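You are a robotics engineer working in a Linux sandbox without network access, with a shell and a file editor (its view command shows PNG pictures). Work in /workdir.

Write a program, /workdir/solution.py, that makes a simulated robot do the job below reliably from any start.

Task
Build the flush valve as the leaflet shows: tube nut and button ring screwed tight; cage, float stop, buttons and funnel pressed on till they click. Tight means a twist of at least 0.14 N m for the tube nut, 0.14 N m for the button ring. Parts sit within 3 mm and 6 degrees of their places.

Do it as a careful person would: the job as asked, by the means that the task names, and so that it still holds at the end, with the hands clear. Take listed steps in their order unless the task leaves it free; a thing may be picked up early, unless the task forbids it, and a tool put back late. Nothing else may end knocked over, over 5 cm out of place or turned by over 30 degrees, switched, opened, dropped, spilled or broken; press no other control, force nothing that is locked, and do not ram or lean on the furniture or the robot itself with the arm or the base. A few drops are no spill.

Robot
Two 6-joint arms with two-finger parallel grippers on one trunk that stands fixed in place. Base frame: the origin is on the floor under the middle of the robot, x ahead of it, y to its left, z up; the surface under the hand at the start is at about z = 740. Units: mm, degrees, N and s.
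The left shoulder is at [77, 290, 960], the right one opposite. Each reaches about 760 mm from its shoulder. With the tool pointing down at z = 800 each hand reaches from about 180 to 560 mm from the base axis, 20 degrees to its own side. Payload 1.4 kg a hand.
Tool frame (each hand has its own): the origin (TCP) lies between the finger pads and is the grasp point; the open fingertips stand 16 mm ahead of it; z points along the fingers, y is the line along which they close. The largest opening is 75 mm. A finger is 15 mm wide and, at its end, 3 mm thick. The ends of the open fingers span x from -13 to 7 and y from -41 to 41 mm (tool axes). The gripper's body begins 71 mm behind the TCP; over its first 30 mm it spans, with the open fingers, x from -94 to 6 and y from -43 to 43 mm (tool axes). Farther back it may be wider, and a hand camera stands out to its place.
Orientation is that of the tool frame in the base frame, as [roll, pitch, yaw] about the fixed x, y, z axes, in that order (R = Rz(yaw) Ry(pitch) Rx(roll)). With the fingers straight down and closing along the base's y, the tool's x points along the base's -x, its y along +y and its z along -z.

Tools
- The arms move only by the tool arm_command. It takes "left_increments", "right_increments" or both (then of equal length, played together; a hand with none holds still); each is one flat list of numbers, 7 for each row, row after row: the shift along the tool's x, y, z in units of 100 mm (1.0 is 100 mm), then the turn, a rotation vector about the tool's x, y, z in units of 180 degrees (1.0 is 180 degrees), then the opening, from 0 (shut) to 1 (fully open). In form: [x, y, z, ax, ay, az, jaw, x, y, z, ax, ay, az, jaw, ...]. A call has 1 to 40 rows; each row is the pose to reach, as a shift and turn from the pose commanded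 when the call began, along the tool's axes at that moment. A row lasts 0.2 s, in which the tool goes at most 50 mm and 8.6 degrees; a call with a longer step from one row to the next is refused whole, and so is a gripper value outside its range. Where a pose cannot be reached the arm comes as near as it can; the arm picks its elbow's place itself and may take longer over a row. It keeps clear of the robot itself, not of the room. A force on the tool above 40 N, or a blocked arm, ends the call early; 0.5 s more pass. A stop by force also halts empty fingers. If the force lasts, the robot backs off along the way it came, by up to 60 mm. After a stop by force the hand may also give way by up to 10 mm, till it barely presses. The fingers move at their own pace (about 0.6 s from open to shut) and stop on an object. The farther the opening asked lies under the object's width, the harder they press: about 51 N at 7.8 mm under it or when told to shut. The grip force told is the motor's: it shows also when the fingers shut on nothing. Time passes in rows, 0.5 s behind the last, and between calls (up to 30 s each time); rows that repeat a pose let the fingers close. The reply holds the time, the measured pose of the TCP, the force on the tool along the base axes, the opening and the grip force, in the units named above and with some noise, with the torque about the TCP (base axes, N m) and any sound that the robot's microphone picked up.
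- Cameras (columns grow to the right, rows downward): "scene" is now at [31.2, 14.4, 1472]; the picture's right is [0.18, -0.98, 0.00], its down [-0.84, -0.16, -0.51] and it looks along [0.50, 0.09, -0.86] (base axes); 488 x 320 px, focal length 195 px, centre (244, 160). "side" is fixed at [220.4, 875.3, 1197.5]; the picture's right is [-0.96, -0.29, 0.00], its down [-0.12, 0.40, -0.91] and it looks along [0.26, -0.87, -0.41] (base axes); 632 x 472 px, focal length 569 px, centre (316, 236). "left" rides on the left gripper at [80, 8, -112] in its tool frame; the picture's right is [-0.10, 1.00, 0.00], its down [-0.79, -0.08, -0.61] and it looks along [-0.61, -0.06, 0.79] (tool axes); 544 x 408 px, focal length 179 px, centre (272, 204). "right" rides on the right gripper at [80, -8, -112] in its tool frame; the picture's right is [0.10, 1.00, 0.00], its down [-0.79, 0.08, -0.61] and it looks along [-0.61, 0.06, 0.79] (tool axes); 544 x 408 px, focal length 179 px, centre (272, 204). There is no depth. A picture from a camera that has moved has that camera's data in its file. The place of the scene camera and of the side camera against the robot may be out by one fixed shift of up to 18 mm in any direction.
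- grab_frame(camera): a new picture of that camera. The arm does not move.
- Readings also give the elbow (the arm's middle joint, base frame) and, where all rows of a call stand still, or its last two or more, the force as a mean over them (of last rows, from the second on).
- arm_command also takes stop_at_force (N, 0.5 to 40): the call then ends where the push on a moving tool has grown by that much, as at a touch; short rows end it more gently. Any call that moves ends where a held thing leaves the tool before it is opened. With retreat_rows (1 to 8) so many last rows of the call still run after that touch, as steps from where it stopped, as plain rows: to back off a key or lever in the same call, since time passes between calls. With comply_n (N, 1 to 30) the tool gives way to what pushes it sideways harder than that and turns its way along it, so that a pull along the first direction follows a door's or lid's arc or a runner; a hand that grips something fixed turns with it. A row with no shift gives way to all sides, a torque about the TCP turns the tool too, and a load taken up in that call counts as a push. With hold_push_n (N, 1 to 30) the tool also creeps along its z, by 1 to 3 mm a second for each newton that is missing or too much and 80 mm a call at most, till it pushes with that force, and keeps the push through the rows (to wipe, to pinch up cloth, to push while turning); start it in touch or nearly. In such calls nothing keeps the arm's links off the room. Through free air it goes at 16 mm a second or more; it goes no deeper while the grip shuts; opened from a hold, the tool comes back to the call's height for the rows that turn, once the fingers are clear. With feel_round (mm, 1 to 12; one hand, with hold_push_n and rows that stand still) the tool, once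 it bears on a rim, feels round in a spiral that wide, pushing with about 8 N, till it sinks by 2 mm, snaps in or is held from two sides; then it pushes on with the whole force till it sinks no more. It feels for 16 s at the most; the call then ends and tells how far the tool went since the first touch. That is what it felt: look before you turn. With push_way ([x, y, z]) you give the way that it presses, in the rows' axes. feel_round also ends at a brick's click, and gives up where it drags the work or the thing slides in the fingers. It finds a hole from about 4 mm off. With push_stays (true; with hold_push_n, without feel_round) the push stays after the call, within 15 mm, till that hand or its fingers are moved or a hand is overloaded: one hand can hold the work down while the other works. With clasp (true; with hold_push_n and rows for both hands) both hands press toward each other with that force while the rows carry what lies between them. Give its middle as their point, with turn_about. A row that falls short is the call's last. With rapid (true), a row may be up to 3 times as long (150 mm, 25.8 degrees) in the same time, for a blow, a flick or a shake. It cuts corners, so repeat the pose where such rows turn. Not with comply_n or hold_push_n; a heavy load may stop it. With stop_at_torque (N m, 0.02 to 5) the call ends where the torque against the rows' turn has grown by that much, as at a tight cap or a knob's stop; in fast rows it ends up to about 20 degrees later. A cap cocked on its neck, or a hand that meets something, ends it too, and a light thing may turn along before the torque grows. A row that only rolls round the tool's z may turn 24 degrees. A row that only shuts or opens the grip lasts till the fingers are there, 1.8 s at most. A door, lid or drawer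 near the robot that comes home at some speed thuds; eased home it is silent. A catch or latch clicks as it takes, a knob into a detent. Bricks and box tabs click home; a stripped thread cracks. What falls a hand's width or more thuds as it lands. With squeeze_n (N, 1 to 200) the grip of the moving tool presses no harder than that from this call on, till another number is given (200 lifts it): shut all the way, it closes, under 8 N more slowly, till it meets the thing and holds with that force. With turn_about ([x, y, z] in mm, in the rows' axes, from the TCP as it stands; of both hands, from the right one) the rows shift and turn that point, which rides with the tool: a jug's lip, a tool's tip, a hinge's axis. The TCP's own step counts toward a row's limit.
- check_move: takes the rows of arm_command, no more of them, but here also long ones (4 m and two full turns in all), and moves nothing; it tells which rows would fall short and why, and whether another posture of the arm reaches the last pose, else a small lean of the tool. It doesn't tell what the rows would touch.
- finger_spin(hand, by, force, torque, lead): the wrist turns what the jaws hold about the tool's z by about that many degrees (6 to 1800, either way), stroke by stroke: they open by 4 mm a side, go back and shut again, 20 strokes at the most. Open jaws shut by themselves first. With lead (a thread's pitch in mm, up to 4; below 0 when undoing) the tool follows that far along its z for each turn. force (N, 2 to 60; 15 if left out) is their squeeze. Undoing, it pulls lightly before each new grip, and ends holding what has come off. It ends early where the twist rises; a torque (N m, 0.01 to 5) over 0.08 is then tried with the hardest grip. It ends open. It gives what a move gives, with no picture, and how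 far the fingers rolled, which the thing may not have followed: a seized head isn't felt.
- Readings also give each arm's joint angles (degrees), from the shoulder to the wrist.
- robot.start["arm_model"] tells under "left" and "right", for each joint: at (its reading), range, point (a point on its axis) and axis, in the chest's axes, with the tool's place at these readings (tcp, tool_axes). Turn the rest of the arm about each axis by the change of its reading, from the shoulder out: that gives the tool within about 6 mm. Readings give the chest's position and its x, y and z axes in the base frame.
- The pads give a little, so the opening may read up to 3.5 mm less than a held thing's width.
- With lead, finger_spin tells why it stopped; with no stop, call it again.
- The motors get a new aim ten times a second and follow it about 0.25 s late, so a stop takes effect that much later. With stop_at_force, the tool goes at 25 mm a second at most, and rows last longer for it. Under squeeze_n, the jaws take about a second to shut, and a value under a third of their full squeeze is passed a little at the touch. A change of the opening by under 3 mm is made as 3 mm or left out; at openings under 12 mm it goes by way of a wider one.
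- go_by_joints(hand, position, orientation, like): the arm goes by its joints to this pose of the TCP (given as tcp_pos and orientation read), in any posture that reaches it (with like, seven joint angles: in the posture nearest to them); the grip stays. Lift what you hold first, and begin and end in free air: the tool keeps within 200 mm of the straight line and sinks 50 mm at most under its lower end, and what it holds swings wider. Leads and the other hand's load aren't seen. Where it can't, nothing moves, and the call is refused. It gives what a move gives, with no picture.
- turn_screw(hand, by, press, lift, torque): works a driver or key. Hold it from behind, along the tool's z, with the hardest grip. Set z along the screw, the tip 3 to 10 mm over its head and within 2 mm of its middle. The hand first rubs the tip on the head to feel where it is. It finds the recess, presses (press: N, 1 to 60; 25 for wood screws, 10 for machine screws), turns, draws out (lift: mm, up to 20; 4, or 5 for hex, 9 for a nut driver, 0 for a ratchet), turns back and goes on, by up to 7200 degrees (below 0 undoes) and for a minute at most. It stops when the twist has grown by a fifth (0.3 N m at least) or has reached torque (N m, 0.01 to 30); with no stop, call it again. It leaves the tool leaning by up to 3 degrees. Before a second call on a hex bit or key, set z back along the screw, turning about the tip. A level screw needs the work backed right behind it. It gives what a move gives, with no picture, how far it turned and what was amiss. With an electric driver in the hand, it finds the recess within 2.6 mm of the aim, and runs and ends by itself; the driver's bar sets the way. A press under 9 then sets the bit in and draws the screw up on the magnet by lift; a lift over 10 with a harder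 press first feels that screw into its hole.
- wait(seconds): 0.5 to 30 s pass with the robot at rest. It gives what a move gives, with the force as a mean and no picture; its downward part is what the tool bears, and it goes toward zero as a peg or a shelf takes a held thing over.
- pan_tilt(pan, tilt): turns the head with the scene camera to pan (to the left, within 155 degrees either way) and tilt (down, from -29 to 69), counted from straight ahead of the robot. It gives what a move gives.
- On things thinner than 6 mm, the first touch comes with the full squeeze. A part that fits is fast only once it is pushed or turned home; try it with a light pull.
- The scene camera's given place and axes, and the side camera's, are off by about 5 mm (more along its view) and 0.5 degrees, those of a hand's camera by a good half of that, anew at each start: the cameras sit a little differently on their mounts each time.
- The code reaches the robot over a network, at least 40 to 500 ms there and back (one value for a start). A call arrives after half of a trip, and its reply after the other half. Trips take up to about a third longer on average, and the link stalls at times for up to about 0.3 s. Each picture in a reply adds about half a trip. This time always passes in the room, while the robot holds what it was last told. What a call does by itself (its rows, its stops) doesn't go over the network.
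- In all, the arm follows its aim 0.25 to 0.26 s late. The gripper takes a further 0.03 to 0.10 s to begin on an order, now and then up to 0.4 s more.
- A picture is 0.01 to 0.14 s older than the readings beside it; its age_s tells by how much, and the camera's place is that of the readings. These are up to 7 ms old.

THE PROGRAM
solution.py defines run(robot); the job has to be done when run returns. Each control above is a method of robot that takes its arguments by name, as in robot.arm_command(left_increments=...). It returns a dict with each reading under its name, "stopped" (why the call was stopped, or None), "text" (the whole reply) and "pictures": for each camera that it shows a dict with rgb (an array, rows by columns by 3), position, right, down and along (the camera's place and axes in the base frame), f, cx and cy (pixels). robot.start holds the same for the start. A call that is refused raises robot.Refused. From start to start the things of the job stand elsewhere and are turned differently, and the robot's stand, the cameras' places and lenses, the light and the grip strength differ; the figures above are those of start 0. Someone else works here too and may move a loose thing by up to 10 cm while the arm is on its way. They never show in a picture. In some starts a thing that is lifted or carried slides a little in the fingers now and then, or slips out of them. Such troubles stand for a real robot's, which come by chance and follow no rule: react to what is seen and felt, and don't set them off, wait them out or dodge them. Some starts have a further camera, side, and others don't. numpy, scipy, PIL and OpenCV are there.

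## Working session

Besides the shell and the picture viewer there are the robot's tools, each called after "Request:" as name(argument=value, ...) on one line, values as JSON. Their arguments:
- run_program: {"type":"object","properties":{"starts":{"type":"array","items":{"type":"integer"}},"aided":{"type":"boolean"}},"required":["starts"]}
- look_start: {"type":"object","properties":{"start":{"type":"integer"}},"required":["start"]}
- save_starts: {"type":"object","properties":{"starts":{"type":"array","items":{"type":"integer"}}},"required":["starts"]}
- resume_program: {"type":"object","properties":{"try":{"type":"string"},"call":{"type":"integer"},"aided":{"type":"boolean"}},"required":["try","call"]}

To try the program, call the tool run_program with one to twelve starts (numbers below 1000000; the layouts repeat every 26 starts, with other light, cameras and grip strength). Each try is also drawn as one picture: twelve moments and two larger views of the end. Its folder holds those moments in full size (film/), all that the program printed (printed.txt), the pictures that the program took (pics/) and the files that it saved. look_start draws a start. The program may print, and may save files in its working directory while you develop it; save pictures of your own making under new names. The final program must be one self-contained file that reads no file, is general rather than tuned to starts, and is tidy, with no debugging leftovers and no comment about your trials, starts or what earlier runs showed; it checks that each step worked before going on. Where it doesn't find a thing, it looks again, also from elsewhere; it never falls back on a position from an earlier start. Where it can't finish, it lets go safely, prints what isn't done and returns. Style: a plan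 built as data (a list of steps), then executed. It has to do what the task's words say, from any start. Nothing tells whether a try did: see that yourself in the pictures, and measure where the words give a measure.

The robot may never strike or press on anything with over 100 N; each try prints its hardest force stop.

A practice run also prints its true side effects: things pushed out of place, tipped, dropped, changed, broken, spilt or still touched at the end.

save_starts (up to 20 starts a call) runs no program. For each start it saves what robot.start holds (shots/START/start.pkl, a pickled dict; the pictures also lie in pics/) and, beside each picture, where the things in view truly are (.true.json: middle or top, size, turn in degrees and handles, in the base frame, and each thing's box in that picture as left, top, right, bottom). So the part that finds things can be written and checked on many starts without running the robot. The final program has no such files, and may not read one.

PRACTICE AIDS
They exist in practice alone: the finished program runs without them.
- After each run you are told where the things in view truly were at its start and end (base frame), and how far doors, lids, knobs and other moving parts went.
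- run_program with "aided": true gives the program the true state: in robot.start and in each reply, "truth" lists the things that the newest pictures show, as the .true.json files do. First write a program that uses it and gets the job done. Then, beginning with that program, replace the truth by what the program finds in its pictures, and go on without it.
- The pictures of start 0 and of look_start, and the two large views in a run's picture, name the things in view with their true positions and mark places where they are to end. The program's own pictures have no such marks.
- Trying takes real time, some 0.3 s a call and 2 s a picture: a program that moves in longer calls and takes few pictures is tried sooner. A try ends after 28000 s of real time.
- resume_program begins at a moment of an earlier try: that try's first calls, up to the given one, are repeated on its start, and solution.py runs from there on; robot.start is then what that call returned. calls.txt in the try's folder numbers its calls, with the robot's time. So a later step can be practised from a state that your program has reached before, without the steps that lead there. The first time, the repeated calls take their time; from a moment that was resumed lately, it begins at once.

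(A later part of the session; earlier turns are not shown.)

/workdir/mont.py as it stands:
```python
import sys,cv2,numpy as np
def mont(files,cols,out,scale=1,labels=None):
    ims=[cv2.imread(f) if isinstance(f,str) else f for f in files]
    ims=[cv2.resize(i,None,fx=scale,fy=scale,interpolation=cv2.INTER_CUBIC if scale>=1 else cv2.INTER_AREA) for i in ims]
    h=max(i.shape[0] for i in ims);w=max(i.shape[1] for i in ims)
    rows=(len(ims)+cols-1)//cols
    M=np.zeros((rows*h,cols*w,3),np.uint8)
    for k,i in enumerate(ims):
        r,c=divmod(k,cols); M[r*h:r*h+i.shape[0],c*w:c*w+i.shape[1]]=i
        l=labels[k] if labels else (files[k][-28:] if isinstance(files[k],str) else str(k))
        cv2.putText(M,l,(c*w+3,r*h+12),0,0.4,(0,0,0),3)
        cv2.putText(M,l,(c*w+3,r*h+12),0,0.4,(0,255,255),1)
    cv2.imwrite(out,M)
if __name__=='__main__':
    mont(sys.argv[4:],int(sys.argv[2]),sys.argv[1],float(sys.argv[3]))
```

View /workdir/v/a.png

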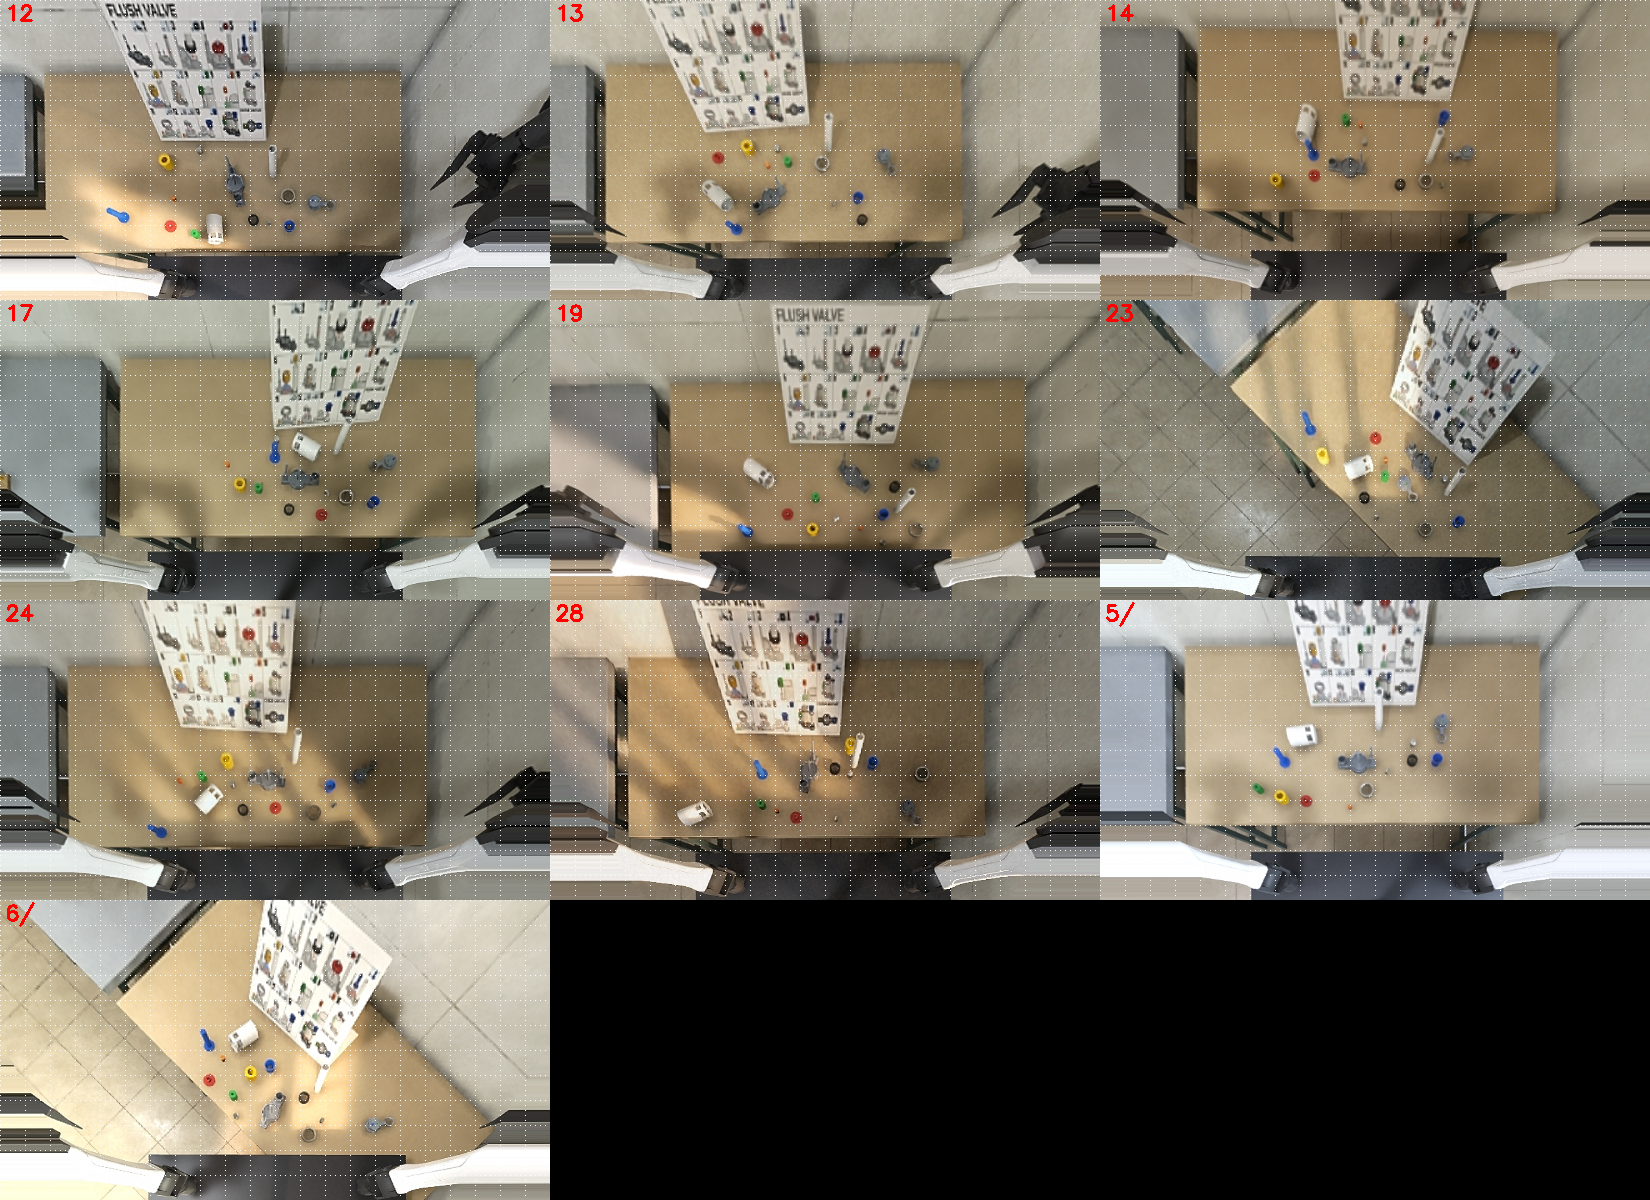

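```bash
cd /workdir && ls && wc -l src/*.py && cat build.py dv.py
```

```text
__pycache__
build.py
core.py
dv.py
fake.py
fit.pkl
fit.py
fit2.py
kin_test.py
mont.py
pics
runs
shots
solution.py
src
start0
t1.py
t2.py
t3.py
t4.py
t5.py
t6.py
tab.py
v
v1.py
v2.py
xerr.py
xerr2.py
xfing.py
xfit.py
xlib.py
xmod.py
xvis.py
  153 src/a_geo.py
  254 src/b_solid.py
   80 src/c_parts.py
  184 src/d_picture.py
  241 src/e_belief.py
  123 src/f_arms.py
  205 src/g_scene.py
  230 src/i_skills.py
 1470 total
import glob
def source(): return ''.join(open(f).read() for f in sorted(glob.glob('/workdir/src/*.py')))
if __name__=='__main__': open('/workdir/core.py','w').write(source())
"""dev helpers"""
import os
os.environ['OMP_NUM_THREADS']=os.environ['OPENBLAS_NUM_THREADS']='1'
import build
if not os.path.exists('/workdir/core.py') or open('/workdir/core.py').read()!=build.source(): open('/workdir/core.py','w').write(build.source())
from core import *
import core,pickle,time,glob,sys
from mont import mont
np.set_printoptions(precision=2,suppress=True,linewidth=170)
NAME={'valve foot':'foot','overflow tube':'tube','tube nut':'nut','valve seal':'seal','valve piston':'piston','ring float':'ring float','valve cage':'cage','side float':'side float','float stop':'float stop','valve cover':'cover','button ring':'button ring','large flush button':'large button','small flush button':'small button','overflow funnel':'funnel'}
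def readpose(r,h): return pose(Rotation.from_euler('xyz',r[h+'_orientation'],degrees=True).as_matrix(),r[h+'_tcp_pos'])
def truepose(t):
    n=NAME[t['name']]; R=turn('z',t['yaw'])
    if t['tilt']>45: R=R@turn('x',90) if n=='cage' else R@turn('y',-90)
    T=shift(*t['centre'])@R@shift(*-SHAPES[n].middle)
    if t['tilt']<45 and t['foot_top_z'][0]<741: T[2,3]=TABLE
    return T
def overlay(pic,C,items,k=3,box=None,flip=True,gamma=1,dots=True):
    h,w=pic.rgb.shape[:2]; x0,y0,x1,y1=[int(v) for v in (box if box is not None else (0,0,w,h))]; x0,y0=max(0,x0),max(0,y0)
    im=cv2.resize((255*(pic.rgb[y0:y1,x0:x1,::-1]/255)**gamma).astype(np.uint8),None,fx=k,fy=k,interpolation=cv2.INTER_CUBIC).copy()
    for i,(s,T) in enumerate(items):
        e=pic.edges(C,s,T,items[:i]+items[i+1:])
        if e is None or not dots: continue
        for u,o in zip(e.pixels,e.outline): cv2.circle(im,tuple(int(v) for v in (((u-[x0,y0]+.5)*k-.5)*8)),6,(255,0,255) if o else (0,255,0),-1,cv2.LINE_AA,3)
    return im[::-1,::-1].copy() if flip else im
```

```bash
cd /workdir && cat src/a_geo.py src/b_solid.py src/c_parts.py
```

```text
"""Builds the flush valve with two soft arms.

The hand cameras follow the edges of the parts.  One Kalman filter holds the poses of all parts and
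the errors of both arms, so every picture also calibrates the arm that took it.  Grips, viewpoints and
paths are chosen by a search against a collision model.  PLAN lists the steps; run() executes them.
Units: mm, degrees (radians inside the filter), N.  Poses are 4 x 4 matrices.
"""
from copy import copy
from dataclasses import dataclass, field
from functools import cached_property, lru_cache

import cv2
import numpy as np
from scipy.spatial import ConvexHull
from scipy.spatial.transform import Rotation

cv2.setNumThreads(1)
rad, deg, norm = np.radians, np.degrees, np.linalg.norm
TABLE = 739.8
SIDE = {'left': 1, 'right': -1}
OTHER = {'left': 'right', 'right': 'left'}


# ---------------------------------------------------------------- poses

def shift(x=0.0, y=0.0, z=0.0):
    x, y, z = np.broadcast_arrays(x, y, z)
    T = np.tile(np.eye(4), x.shape + (1, 1))
    T[..., 0, 3], T[..., 1, 3], T[..., 2, 3] = x, y, z
    return T


def turn(axis, angle):
    angle = rad(np.asarray(angle, float))
    i, j = {'x': (1, 2), 'y': (2, 0), 'z': (0, 1)}[axis]
    T = np.tile(np.eye(4), angle.shape + (1, 1))
    T[..., i, i] = T[..., j, j] = np.cos(angle)
    T[..., j, i], T[..., i, j] = np.sin(angle), -np.sin(angle)
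    return T


def pose(R, p):
    T = np.eye(4)
    T[:3, :3], T[:3, 3] = R, p
    return T


def inv(T):
    out = np.array(T)
    out[..., :3, :3] = np.swapaxes(T[..., :3, :3], -1, -2)
    out[..., :3, 3:] = -out[..., :3, :3] @ T[..., :3, 3:]
    return out


def carry(T, points):
    """The points, given in the frame T, in the outer frame."""
    points = np.asarray(points, float)
    origin = T[..., :3, 3] if points.ndim == 1 or T.ndim == 2 else T[..., None, :3, 3]
    return points @ np.swapaxes(T[..., :3, :3], -1, -2) + origin


def exp(x):
    return pose(Rotation.from_rotvec(x[3:]).as_matrix(), x[:3])


def log(T):
    return np.r_[T[:3, 3], Rotation.from_matrix(T[:3, :3]).as_rotvec()]


def adjoint(T):
    A = np.zeros((6, 6))
    A[:3, :3] = A[3:, 3:] = T[:3, :3]
    A[:3, 3:] = np.cross(T[:3, 3], T[:3, :3].T).T
    return A


def unit(v):
    return v / np.maximum(norm(v, axis=-1, keepdims=True), 1e-12)


def wrap(angle):
    return (angle + 180) % 360 - 180


def bearing(v):
    return deg(np.arctan2(v[..., 1], v[..., 0]))


def tilt(T):
    return deg(np.arccos(np.clip(T[..., 2, 2], -1, 1)))


def down(heading, lean):
    """Fingers down, the camera behind them as seen along the heading; a positive lean points them ahead."""
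    return turn('z', heading) @ turn('y', 180 - np.asarray(lean, float))


def between(A, B, fractions):
    x = log(inv(A) @ B)
    return np.array([A @ exp(x * f) for f in fractions])


# ---------------------------------------------------------------- arms

JOINT_MIN = np.array([-148, -88, 22, -88, 2, -118.0])
JOINT_MAX = np.array([173, 118, 175, 88, 178, 118.0])
UPPER_ARM, FOREARM, FOREARM_BEND = 264.0, np.hypot(245, 60), deg(np.arctan2(60, 245))
WRIST_TO_TOOL = np.array([44, 0, 166.3])


def shoulder(hand):
    return np.array([60, 300.0 * SIDE[hand], 960])


def links(hand, q):
    """The frames after each of the six joints; the last is the tool's."""
    s, q = SIDE[hand], np.moveaxis(np.asarray(q, float), -1, 0)
    a = shift(*shoulder(hand)) @ turn('z', -s * q[0])
    b = a @ shift(20) @ turn('y', q[1])
    c = b @ shift(z=UPPER_ARM) @ turn('y', q[2] - 90)
    d = c @ shift(245, 0, 60) @ turn('y', q[3] - 90)
    e = d @ shift(z=-74) @ turn('x', s * (q[4] - 90))
    return a, b, c, d, e, e @ down(s * q[5], 0) @ shift(*WRIST_TO_TOOL)


def joint_screws(hand, q):
    """Where the joints lie and the axes about which they turn."""
    s, frames = SIDE[hand], links(hand, q)
    a, b, c, d, e, _ = frames
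    axes = [-s * a[..., :3, 2], b[..., :3, 1], c[..., :3, 1], d[..., :3, 1], s * e[..., :3, 0], s * e[..., :3, 2]]
    return np.stack([f[..., :3, 3] for f in (a, b, c, d, e, e)], -2), np.stack(axes, -2), frames[-1]


def joints_for(hand, T):
    """The joint angles that put the tool at T; the elbow is straight where T is out of reach."""
    s = SIDE[hand]
    wrist = T[..., :3, 3] - T[..., :3, :3] @ WRIST_TO_TOOL - shoulder(hand)
    swing = bearing(wrist)
    M = turn('z', -swing) @ T @ turn('y', 180)
    pitch = np.arctan2(M[..., 0, 2], M[..., 2, 2])
    r = np.hypot(wrist[..., 0], wrist[..., 1]) - 20 + 74 * np.sin(pitch)
    z = wrist[..., 2] + 74 * np.cos(pitch)
    d = np.hypot(r, z)
    rise = np.arccos(np.clip((UPPER_ARM ** 2 + d * d - FOREARM ** 2) / (2 * UPPER_ARM * d), -1, 1))
    fold = np.arccos(np.clip((UPPER_ARM ** 2 + FOREARM ** 2 - d * d) / (2 * UPPER_ARM * FOREARM), -1, 1))
    q2, q3 = deg(np.arctan2(r, z) - rise), 180 - deg(fold) + FOREARM_BEND
    return np.stack([-s * swing, q2, q3, wrap(deg(pitch) + 180 - q2 - q3),
                     90 - s * deg(np.arcsin(np.clip(M[..., 1, 2], -1, 1))),
                     s * deg(np.arctan2(M[..., 1, 0], M[..., 1, 1]))], -1)


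def joint_margin(q):
    return np.minimum(q - JOINT_MIN, JOINT_MAX - q).min(-1)


# ---------------------------------------------------------------- solids

class Block:
    """A convex body, given by its corners."""

    def __init__(self, corners):
        self.hull = ConvexHull(np.array(corners, float))
        planes = self.hull.equations
        self.planes = planes[np.unique(planes.round(4), axis=0, return_index=True)[1]]
        self.corners = self.hull.points[self.hull.vertices]

    def distance(self, P):
        return (P @ self.planes[:, :3].T + self.planes[:, 3]).max(-1)

    def hides(self, P, D):
        a, b = P @ self.planes[:, :3].T + self.planes[:, 3], D @ self.planes[:, :3].T
        t = -a / np.where(abs(b) < 1e-9, 1e-9, b)
        return np.where(b <= -1e-9, t, 0).max(1).clip(0) < np.where(b > -1e-9, t, 1).min(1).clip(None, 1)

    def creases(self):
        """Rows of point, tangent, the normals of both faces, length and whether the crease stands out."""
        hull, rows = self.hull, []
        for i, (face, neighbours) in enumerate(zip(hull.simplices, hull.neighbors)):
            for k, j in enumerate(neighbours):
                m, n = hull.equations[i, :3], hull.equations[j, :3]
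                if i < j and m @ n < 0.999:
                    a, b = hull.points[np.delete(face, k)]
                    count = int(np.clip(norm(b - a) / 2.5, 2, 30))
                    rows += [np.r_[a + (b - a) * (t + 0.5) / count, unit(b - a), m, n, norm(b - a) / count, 1]
                             for t in range(count)]
        return np.array(rows)

    def skin(self, step):
        points = []
        for a, b, c in self.hull.points[self.hull.simplices]:
            n = int(max(norm(a - b), norm(b - c), norm(c - a)) / step * 2) + 1
            u, v = np.mgrid[:n + 1, :n + 1].reshape(2, -1, 1) / n
            points.append((a + u * (b - a) + v * (c - a))[(u + v)[:, 0] < 1.001])
        return np.vstack([self.corners, self.creases()[:, :3]] + points)


class Lathe:
    """A turned body about an upright axis through (x, y); its profile of (radius, height) runs anticlockwise."""

    def __init__(self, profile, x=0.0, y=0.0):
        self.at, self.profile = np.array([x, y, 0.0]), np.array(profile, float)
        self.side = np.roll(self.profile, -1, 0) - self.profile
        self.normal = unit(self.side[:, ::-1] * [1, -1])
        (r, z), (dr, dz) = self.profile.T, self.side.T
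        self.cones = np.c_[r, z, dr, np.where(abs(dz) > 1e-3, dz, 1e-3)][(r > 0) | (r + dr > 0)]
        self.bands = np.c_[np.maximum(r, r + dr), z, z + dz][dz > 0]
        self.corners = np.array([self.at + [a * r.max(), b * r.max(), c]
                                 for a in (-1, 1) for b in (-1, 1) for c in (z.min(), z.max())])

    def distance(self, P):
        r, z = np.hypot(P[..., 0] - self.at[0], P[..., 1] - self.at[1]), P[..., 2]
        bore, nearest = self.profile[:, 0].min() or -99, np.inf
        for radius, low, high in self.bands:
            a, b = np.maximum(r - radius, bore - r), np.maximum(z - high, low - z)
            nearest = np.minimum(nearest, np.hypot(a.clip(0), b.clip(0)) + np.maximum(a, b).clip(None, 0))
        return nearest

    def hides(self, P, D):
        r, z, dr, dz = self.cones.T
        (x, y, h), (u, v, w) = (P - self.at).T[..., None], D.T[..., None]
        r0, r1 = r + dr / dz * (h - z), dr / dz * w
        a, b = u * u + v * v - r1 * r1 + 1e-12, x * u + y * v - r0 * r1
        square = b * b - a * (x * x + y * y - r0 * r0)
        root, hit = np.sqrt(square.clip(0)), False
        for t in ((-b - root) / a, (-b + root) / a):
            along = (h - z + t * w) / dz
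            hit = hit | (square > 0) & (t > 0) & (t < 1) & (along >= 0) & (along <= 1)
        return hit.any(1)

    def circle(self, r, z, count):
        a = (np.arange(count) + 0.5) * 2 * np.pi / count
        out = np.c_[np.cos(a), np.sin(a), 0 * a]
        return self.at + r * out + [0, 0, z], out

    def creases(self):
        rows = []
        for i, (r, z) in enumerate(self.profile):
            if r > 0:
                count = int(np.clip(2.5 * r, 20, 64))
                P, out = self.circle(r, z, count)
                m, n = (out * k[0] + [0, 0, k[1]] for k in self.normal[[i - 1, i]])
                convex = self.side[i - 1] @ self.normal[i] >= 0
                rows.append(np.c_[P, np.cross([0, 0, 1], out), m, n,
                                  np.tile([2 * np.pi * r / count, convex], (count, 1))])
        return np.vstack(rows)

    def flanks(self):
        """Rows of axis x, y, radius, height, normal, hand and length for the two lines of the outline."""
        rows = []
        for start, side, normal in zip(self.profile, self.side, self.normal):
            if normal[0] > 0.5 and side[1] > 2:
                count = int(np.clip(side[1] / 2, 2, 24))
                rows += [np.r_[self.at[:2], start + side * (t + 0.5) / count, normal, sign, norm(side) / count]
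                         for t in range(count) for sign in (-1, 1)]
        return np.reshape(rows, (-1, 8))

    def skin(self, step):
        return np.vstack([self.circle(*(start + side * t), int(7 * start[0] / step) + 6)[0]
                          for start, side in zip(self.profile, self.side)
                          for t in np.linspace(0, 1, int(norm(side) / step) + 1, endpoint=False)])


class Solid:
    """Blocks and lathes that move as one, for seeing and for keeping clear."""

    def __init__(self, *pieces):
        self.pieces = pieces
        self.corners = np.vstack([p.corners for p in pieces])
        self.middle = (self.corners.min(0) + self.corners.max(0)) / 2
        self.radius = norm(self.corners - self.middle, axis=1).max()

    @cached_property
    def creases(self):
        return np.vstack([p.creases() for p in self.pieces])

    @cached_property
    def flanks(self):
        return np.vstack([np.zeros((0, 8))] + [p.flanks() for p in self.pieces if isinstance(p, Lathe)])

    @cached_property
    def skin(self):
        """Points on the surface, about 7 mm apart."""
        P = np.vstack([p.skin(7.0) for p in self.pieces])
        P = P[self.distance(P) > -1.5]
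        return P[np.sort(np.unique((P / 6).round(), axis=0, return_index=True)[1])]

    @cached_property
    def extremes(self):
        P = np.vstack([p.corners if isinstance(p, Block) else p.creases()[:, :3] for p in self.pieces])
        return P[ConvexHull(P).vertices]

    @cached_property
    def clusters(self):
        """The skin in equal groups, with a ball round each."""
        groups = [np.vstack([self.skin] + [p.corners for p in self.pieces if isinstance(p, Block)])]
        while len(groups[0]) > 30:
            ordered = [g[g[:, np.ptp(g, axis=0).argmax()].argsort()] for g in groups]
            groups = [half for g in ordered for half in (g[:(len(g) + 1) // 2], g[len(g) // 2:])]
        groups = np.array(groups)
        centres = (groups.min(1) + groups.max(1)) / 2
        return groups, centres, norm(groups - centres[:, None], axis=2).max(1)

    def distance(self, P):
        return np.min([p.distance(P) for p in self.pieces], axis=0)

    def hides(self, P, eye):
        D = eye - P
        t = np.clip(((self.middle - P) * D).sum(1) / (D * D).sum(1), 0, 1)
        hidden = norm(P + t[:, None] * D - self.middle, axis=1) < self.radius
        if hidden.any():
            P, D = P[hidden], D[hidden]
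            hidden[hidden] = np.any([p.hides(P, D) for p in self.pieces], axis=0)
        return hidden

    def edges(self, eye):
        """Points, tangents, outward directions, lengths and outline flags of the edges that face the eye."""
        E = self.creases
        view = unit(eye - E[:, :3])
        facing = np.sort([(E[:, 6:9] * view).sum(1), (E[:, 9:12] * view).sum(1)], axis=0)
        x, y, r, z, nr, nz, sign, length = self.flanks.T
        k = (r - nz / nr * (eye[2] - z)) / np.hypot(eye[0] - x, eye[1] - y).clip(1e-6)
        a = np.arctan2(eye[1] - y, eye[0] - x) + sign * np.arccos(k.clip(-1, 1))
        c, s = np.cos(a), np.sin(a)
        keep = np.r_[np.where(E[:, 13] > 0, facing[1], facing[0]) > 0.02, abs(k) < 0.98]
        return [column[keep] for column in (
            np.r_[E[:, :3], np.c_[x + r * c, y + r * s, z]],
            np.r_[E[:, 3:6], np.c_[-nz * c, -nz * s, nr]],
            np.r_[unit(E[:, 6:9] + E[:, 9:12]), np.c_[nr * c, nr * s, nz]],
            np.r_[E[:, 12], length],
            np.r_[facing[0] <= 0.02, np.ones(len(k), bool)])]


def box(x, y, z):
    return Block([(a, b, c) for a in x for b in y for c in z])


def sleeve(radius, bore, low, high, x=0.0):
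    return Lathe([(bore, low), (radius, low), (radius, high), (bore, high)], x)


# ---------------------------------------------------------------- the robot's shape

FINGER = (((7.3, 16, 2.4), (-2, 16, 2.4), (-13, 6, 4.3), (-30, -12.8, 7.8), (7, -12.8, 7.8)),
          ((7, -12.8, 7.8), (-30, -12.8, 7.8), (-66, -47, 22), (7, -47, 22)))


class Fingers:
    """The outline of both fingers as the hand's own camera sees it; it tells how the camera sits on its mount."""
    LINE = np.array([(-43.95, 1.98, -30), (-15.04, 0.07, 2.39), (-0.78, 0.08, 16), (7.42, 1.77, 16), (6.56, 7.8, -12.79),
                     (7.05, 15.79, -33)])

    def __init__(self, opening):
        rows = [np.r_[a + (b - a) * (k + 0.5) / count + [0, opening / 2, 0], unit(b - a), outward, norm(b - a) / count]
                for a, b, count, outward in zip(self.LINE, self.LINE[1:], (14, 5, 2, 8, 12),
                                                ((0, -1, 0), (0, -1, 0), (1, 0, 1), (0, 1, 0), (0, 1, 0)))
                for k in range(count)]
        self.rows = np.vstack([rows, rows * np.r_[np.tile([1, -1, 1], 3), 1]])

    def edges(self, eye):
        return self.rows[:, :3], self.rows[:, 3:6], self.rows[:, 6:9], self.rows[:, 9], self.rows[:, 9] > 0

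    def hides(self, P, eye):
        return np.zeros(len(P), bool)


def finger_blocks(opening, corners):
    return [Block([(x, s * (opening / 2 + y), z) for x, z, thick in corners for y in (0, thick)]) for s in (-1, 1)]


@lru_cache(maxsize=None)
def gripper(hand, opening):
    """The fingertips, the rest of the gripper, and the camera on its stalk."""
    y, half = 8 * SIDE[hand], opening / 2 + 23
    return (Solid(*finger_blocks(opening, FINGER[0])),
            Solid(*finger_blocks(opening, FINGER[1]), box((-92, 8), (-half, half), (-60, -45)),
                  box((-94, 8), (-46, 46), (-86, -58)), sleeve(30, 0, -190, -86, -44),
                  box((-140, -44), (-30, 30), (-205, -135))),
            Solid(box((-20, 75), (-10, 10), (-128, -112)), box((70, 99), (y - 13, y + 13), (-135, -105))))


ARM_LINKS = ((1, Solid(box((-42, 42), (-42, 42), (-40, 305)))),
             (2, Solid(Block([(x, y, z + h) for x, z in ((0, 60), (275, 60)) for y in (-38, 38) for h in (-38, 36)]))),
             (3, Solid(box((-34, 34), (-38, 38), (-75, 32)))))
TRUNK = Solid(box((-300, 165), (-390, 390), (700, 895)), box((-80, 40), (-50, 50), (895, 1500)),
              *(box((5, 115), (y - 55, y + 55), (895, 1000)) for y in (-300, 300)))
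FAR = 30.0


def clearance(solid, poses, obstacles):
    """For each pose, the gap between the solid and the obstacles (pairs of solid and pose), up to FAR."""
    groups, centres, radii = solid.clusters
    gaps, centres = np.full(len(poses), FAR), carry(poses, centres)
    for obstacle, T in obstacles:
        k, g = np.nonzero(norm(centres - carry(T, obstacle.middle), axis=2) - radii < obstacle.radius + FAR)
        if len(k):
            near = obstacle.distance(carry(inv(T), centres[k, g])) - radii[g] < gaps[k]
            k, g, M = k[near], g[near], inv(T) @ poses
            for i in range(0, len(k), 2000):
                a, b = k[i:i + 2000], g[i:i + 2000]
                np.minimum.at(gaps, a, obstacle.distance(carry(M[a], groups[b])).min(1))
    return gaps


def headroom(solid, poses):
    """How far the solid's lowest point is above the table."""
    lowest = poses[..., 2, 3] + (poses[..., 2, :3] @ solid.extremes.T).min(-1)
    return lowest - TABLE


# ---------------------------------------------------------------- the parts

SOCKET_X, ROD_X, BLUE_X, GREEN_X = 64.0, -50.0, -9.8, 12.1


def peg(radius, low, high, bevel, x=0.0):
    return Lathe([(0, low), (radius, low), (radius, high - bevel), (radius - bevel, high), (0, high)], x)


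def knob(radius, height, bore):
    return Lathe([(0, 10), (bore, 10), (bore, 0.8), (bore + 0.8, 0), (radius, 0), (radius, height - 1.5),
                  (radius - 1.5, height), (0, height)])


SHAPES = {
    'foot': Solid(sleeve(36, 0, 0, 16), Lathe([(29.4, 16), (33, 16), (33, 24), (30.6, 24), (29.4, 22.8)]),
                  peg(5, 16, 72, 1.1), peg(8, 15.5, 50, 0.3, ROD_X), peg(4, 50, 100, 1, ROD_X),
                  Lathe([(13.2, 15.8), (16.5, 15.8), (16.5, 34), (14.1, 34), (13.2, 33)], SOCKET_X),
                  box((-65.7, -32), (-14.6, 14.6), (0.3, 15.3)), box((30, 82.9), (-18.7, 18.7), (0.3, 15.6))),
    'tube': Solid(sleeve(13, 9.2, 0, 134)),
    'nut': Solid(Lathe([(16.8, 0), (20.9, 0), (20.9, 15), (13.3, 15), (13.3, 10), (16.8, 10)])),
    'seal': Solid(Lathe([(5.3, 0), (23.9, 0), (23.9, 3.8), (9.5, 3.8), (9.5, 13.8), (5.3, 13.8)])),
    'piston': Solid(Lathe([(5.4, 0), (22, 0), (22, 3.9), (11, 3.9), (11, 66.5), (9.5, 68), (0, 68), (0, 60), (5.4, 60)])),
    'ring float': Solid(sleeve(21.9, 11.6, 0, 30)),
    'cage': Solid(sleeve(28.9, 26.5, 0, 9.7), sleeve(28.9, 26.5, 29.7, 99.8)),
    'side float': Solid(sleeve(14.8, 4.4, 0, 28)),
    'float stop': Solid(knob(7.9, 17.1, 4.2)),
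    'cover': Solid(Lathe([(0, 0), (24.3, 0), (25.2, 1), (25.2, 7.8), (28.9, 7.8), (28.9, 13.7), (21.9, 13.7), (21.9, 21.8),
                          (0, 21.8)]),
                   sleeve(18, 14.4, 7.9, 13.7, SOCKET_X), box((27, 48), (-7, 7), (8, 13.6)),
                   peg(3.45, 21.8, 30.8, 0.7, BLUE_X), peg(2.45, 21.8, 30.8, 0.7, GREEN_X)),
    'button ring': Solid(sleeve(27.9, 22.6, 0, 15)),
    'large button': Solid(knob(10.4, 19, 3.7)),
    'small button': Solid(knob(7.4, 19, 2.7)),
    'funnel': Solid(Lathe([(13.3, 0), (16.4, 0), (16.4, 14.8), (20.9, 26), (17.7, 26), (13.3, 14.8)])),
}
COLOUR = {'foot': 'grey', 'tube': 'white', 'nut': 'black', 'seal': 'red', 'piston': 'blue', 'ring float': 'yellow',
          'cage': 'white', 'side float': 'green', 'float stop': 'orange', 'cover': 'grey', 'button ring': 'chrome',
          'large button': 'chrome', 'small button': 'chrome', 'funnel': 'blue'}
KEYED = ('foot', 'cover')         # all other parts are round

# Where a part is gripped: height on its axis, width there, and how far along the fingers the pads meet it.
GRIPS = {'foot': [(50, 10, 4)], 'tube': [(108, 26, 7)], 'nut': [(9.5, 41.8, 9)], 'seal': [(10, 19, 11.5)],
         'piston': [(50, 22, 7)], 'ring float': [(19, 43.8, 7)], 'cage': [(82, 57.8, 4)],
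         'side float': [(17, 29.6, 7)], 'float stop': [(10, 15.8, 10), (9, 15.8, 13)], 'cover': [(18.5, 43.8, 12.5)],
         'button ring': [(9, 55.8, 9)], 'large button': [(13, 20.8, 11.5)], 'small button': [(12.5, 14.8, 13)],
         'funnel': [(25, 41.8, 7)]}
LEANS, HEADINGS = np.arange(-180, 180, 5.0), np.arange(-180, 180, 15.0)
PAD_X = 2.0


@dataclass(frozen=True)
class Grasp:
    height: float
    width: float
    depth: float
    lean: float

    def tool(self, heading):
        """The tool's pose in the part's frame."""
        return shift(z=self.height) @ down(heading, self.lean) @ shift(-PAD_X, 0, -self.depth)

    def opening(self, spare):
        return min(round(self.width + 2 * spare), 75)


@lru_cache(maxsize=None)
def grasps(name):
    """The grasps of a part, and for each of them and each heading whether the open hand is clear of the part."""
    every, clear = [], []
    for grip in GRIPS[name]:
        here = [Grasp(*grip, lean) for lean in LEANS]
        poses = np.array([g.tool(HEADINGS if name in KEYED else HEADINGS[:1]) for g in here])
        tips, *rest = (clearance(solid, poses.reshape(-1, 4, 4), [(SHAPES[name], np.eye(4))]).reshape(len(here), -1)
                       for solid in gripper('left', here[0].opening(4)))
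        every += here
        clear += list((tips > 0.3) & (np.min(rest, axis=0) > 3) & (HEADINGS == HEADINGS))
    return every, np.array(clear)
```

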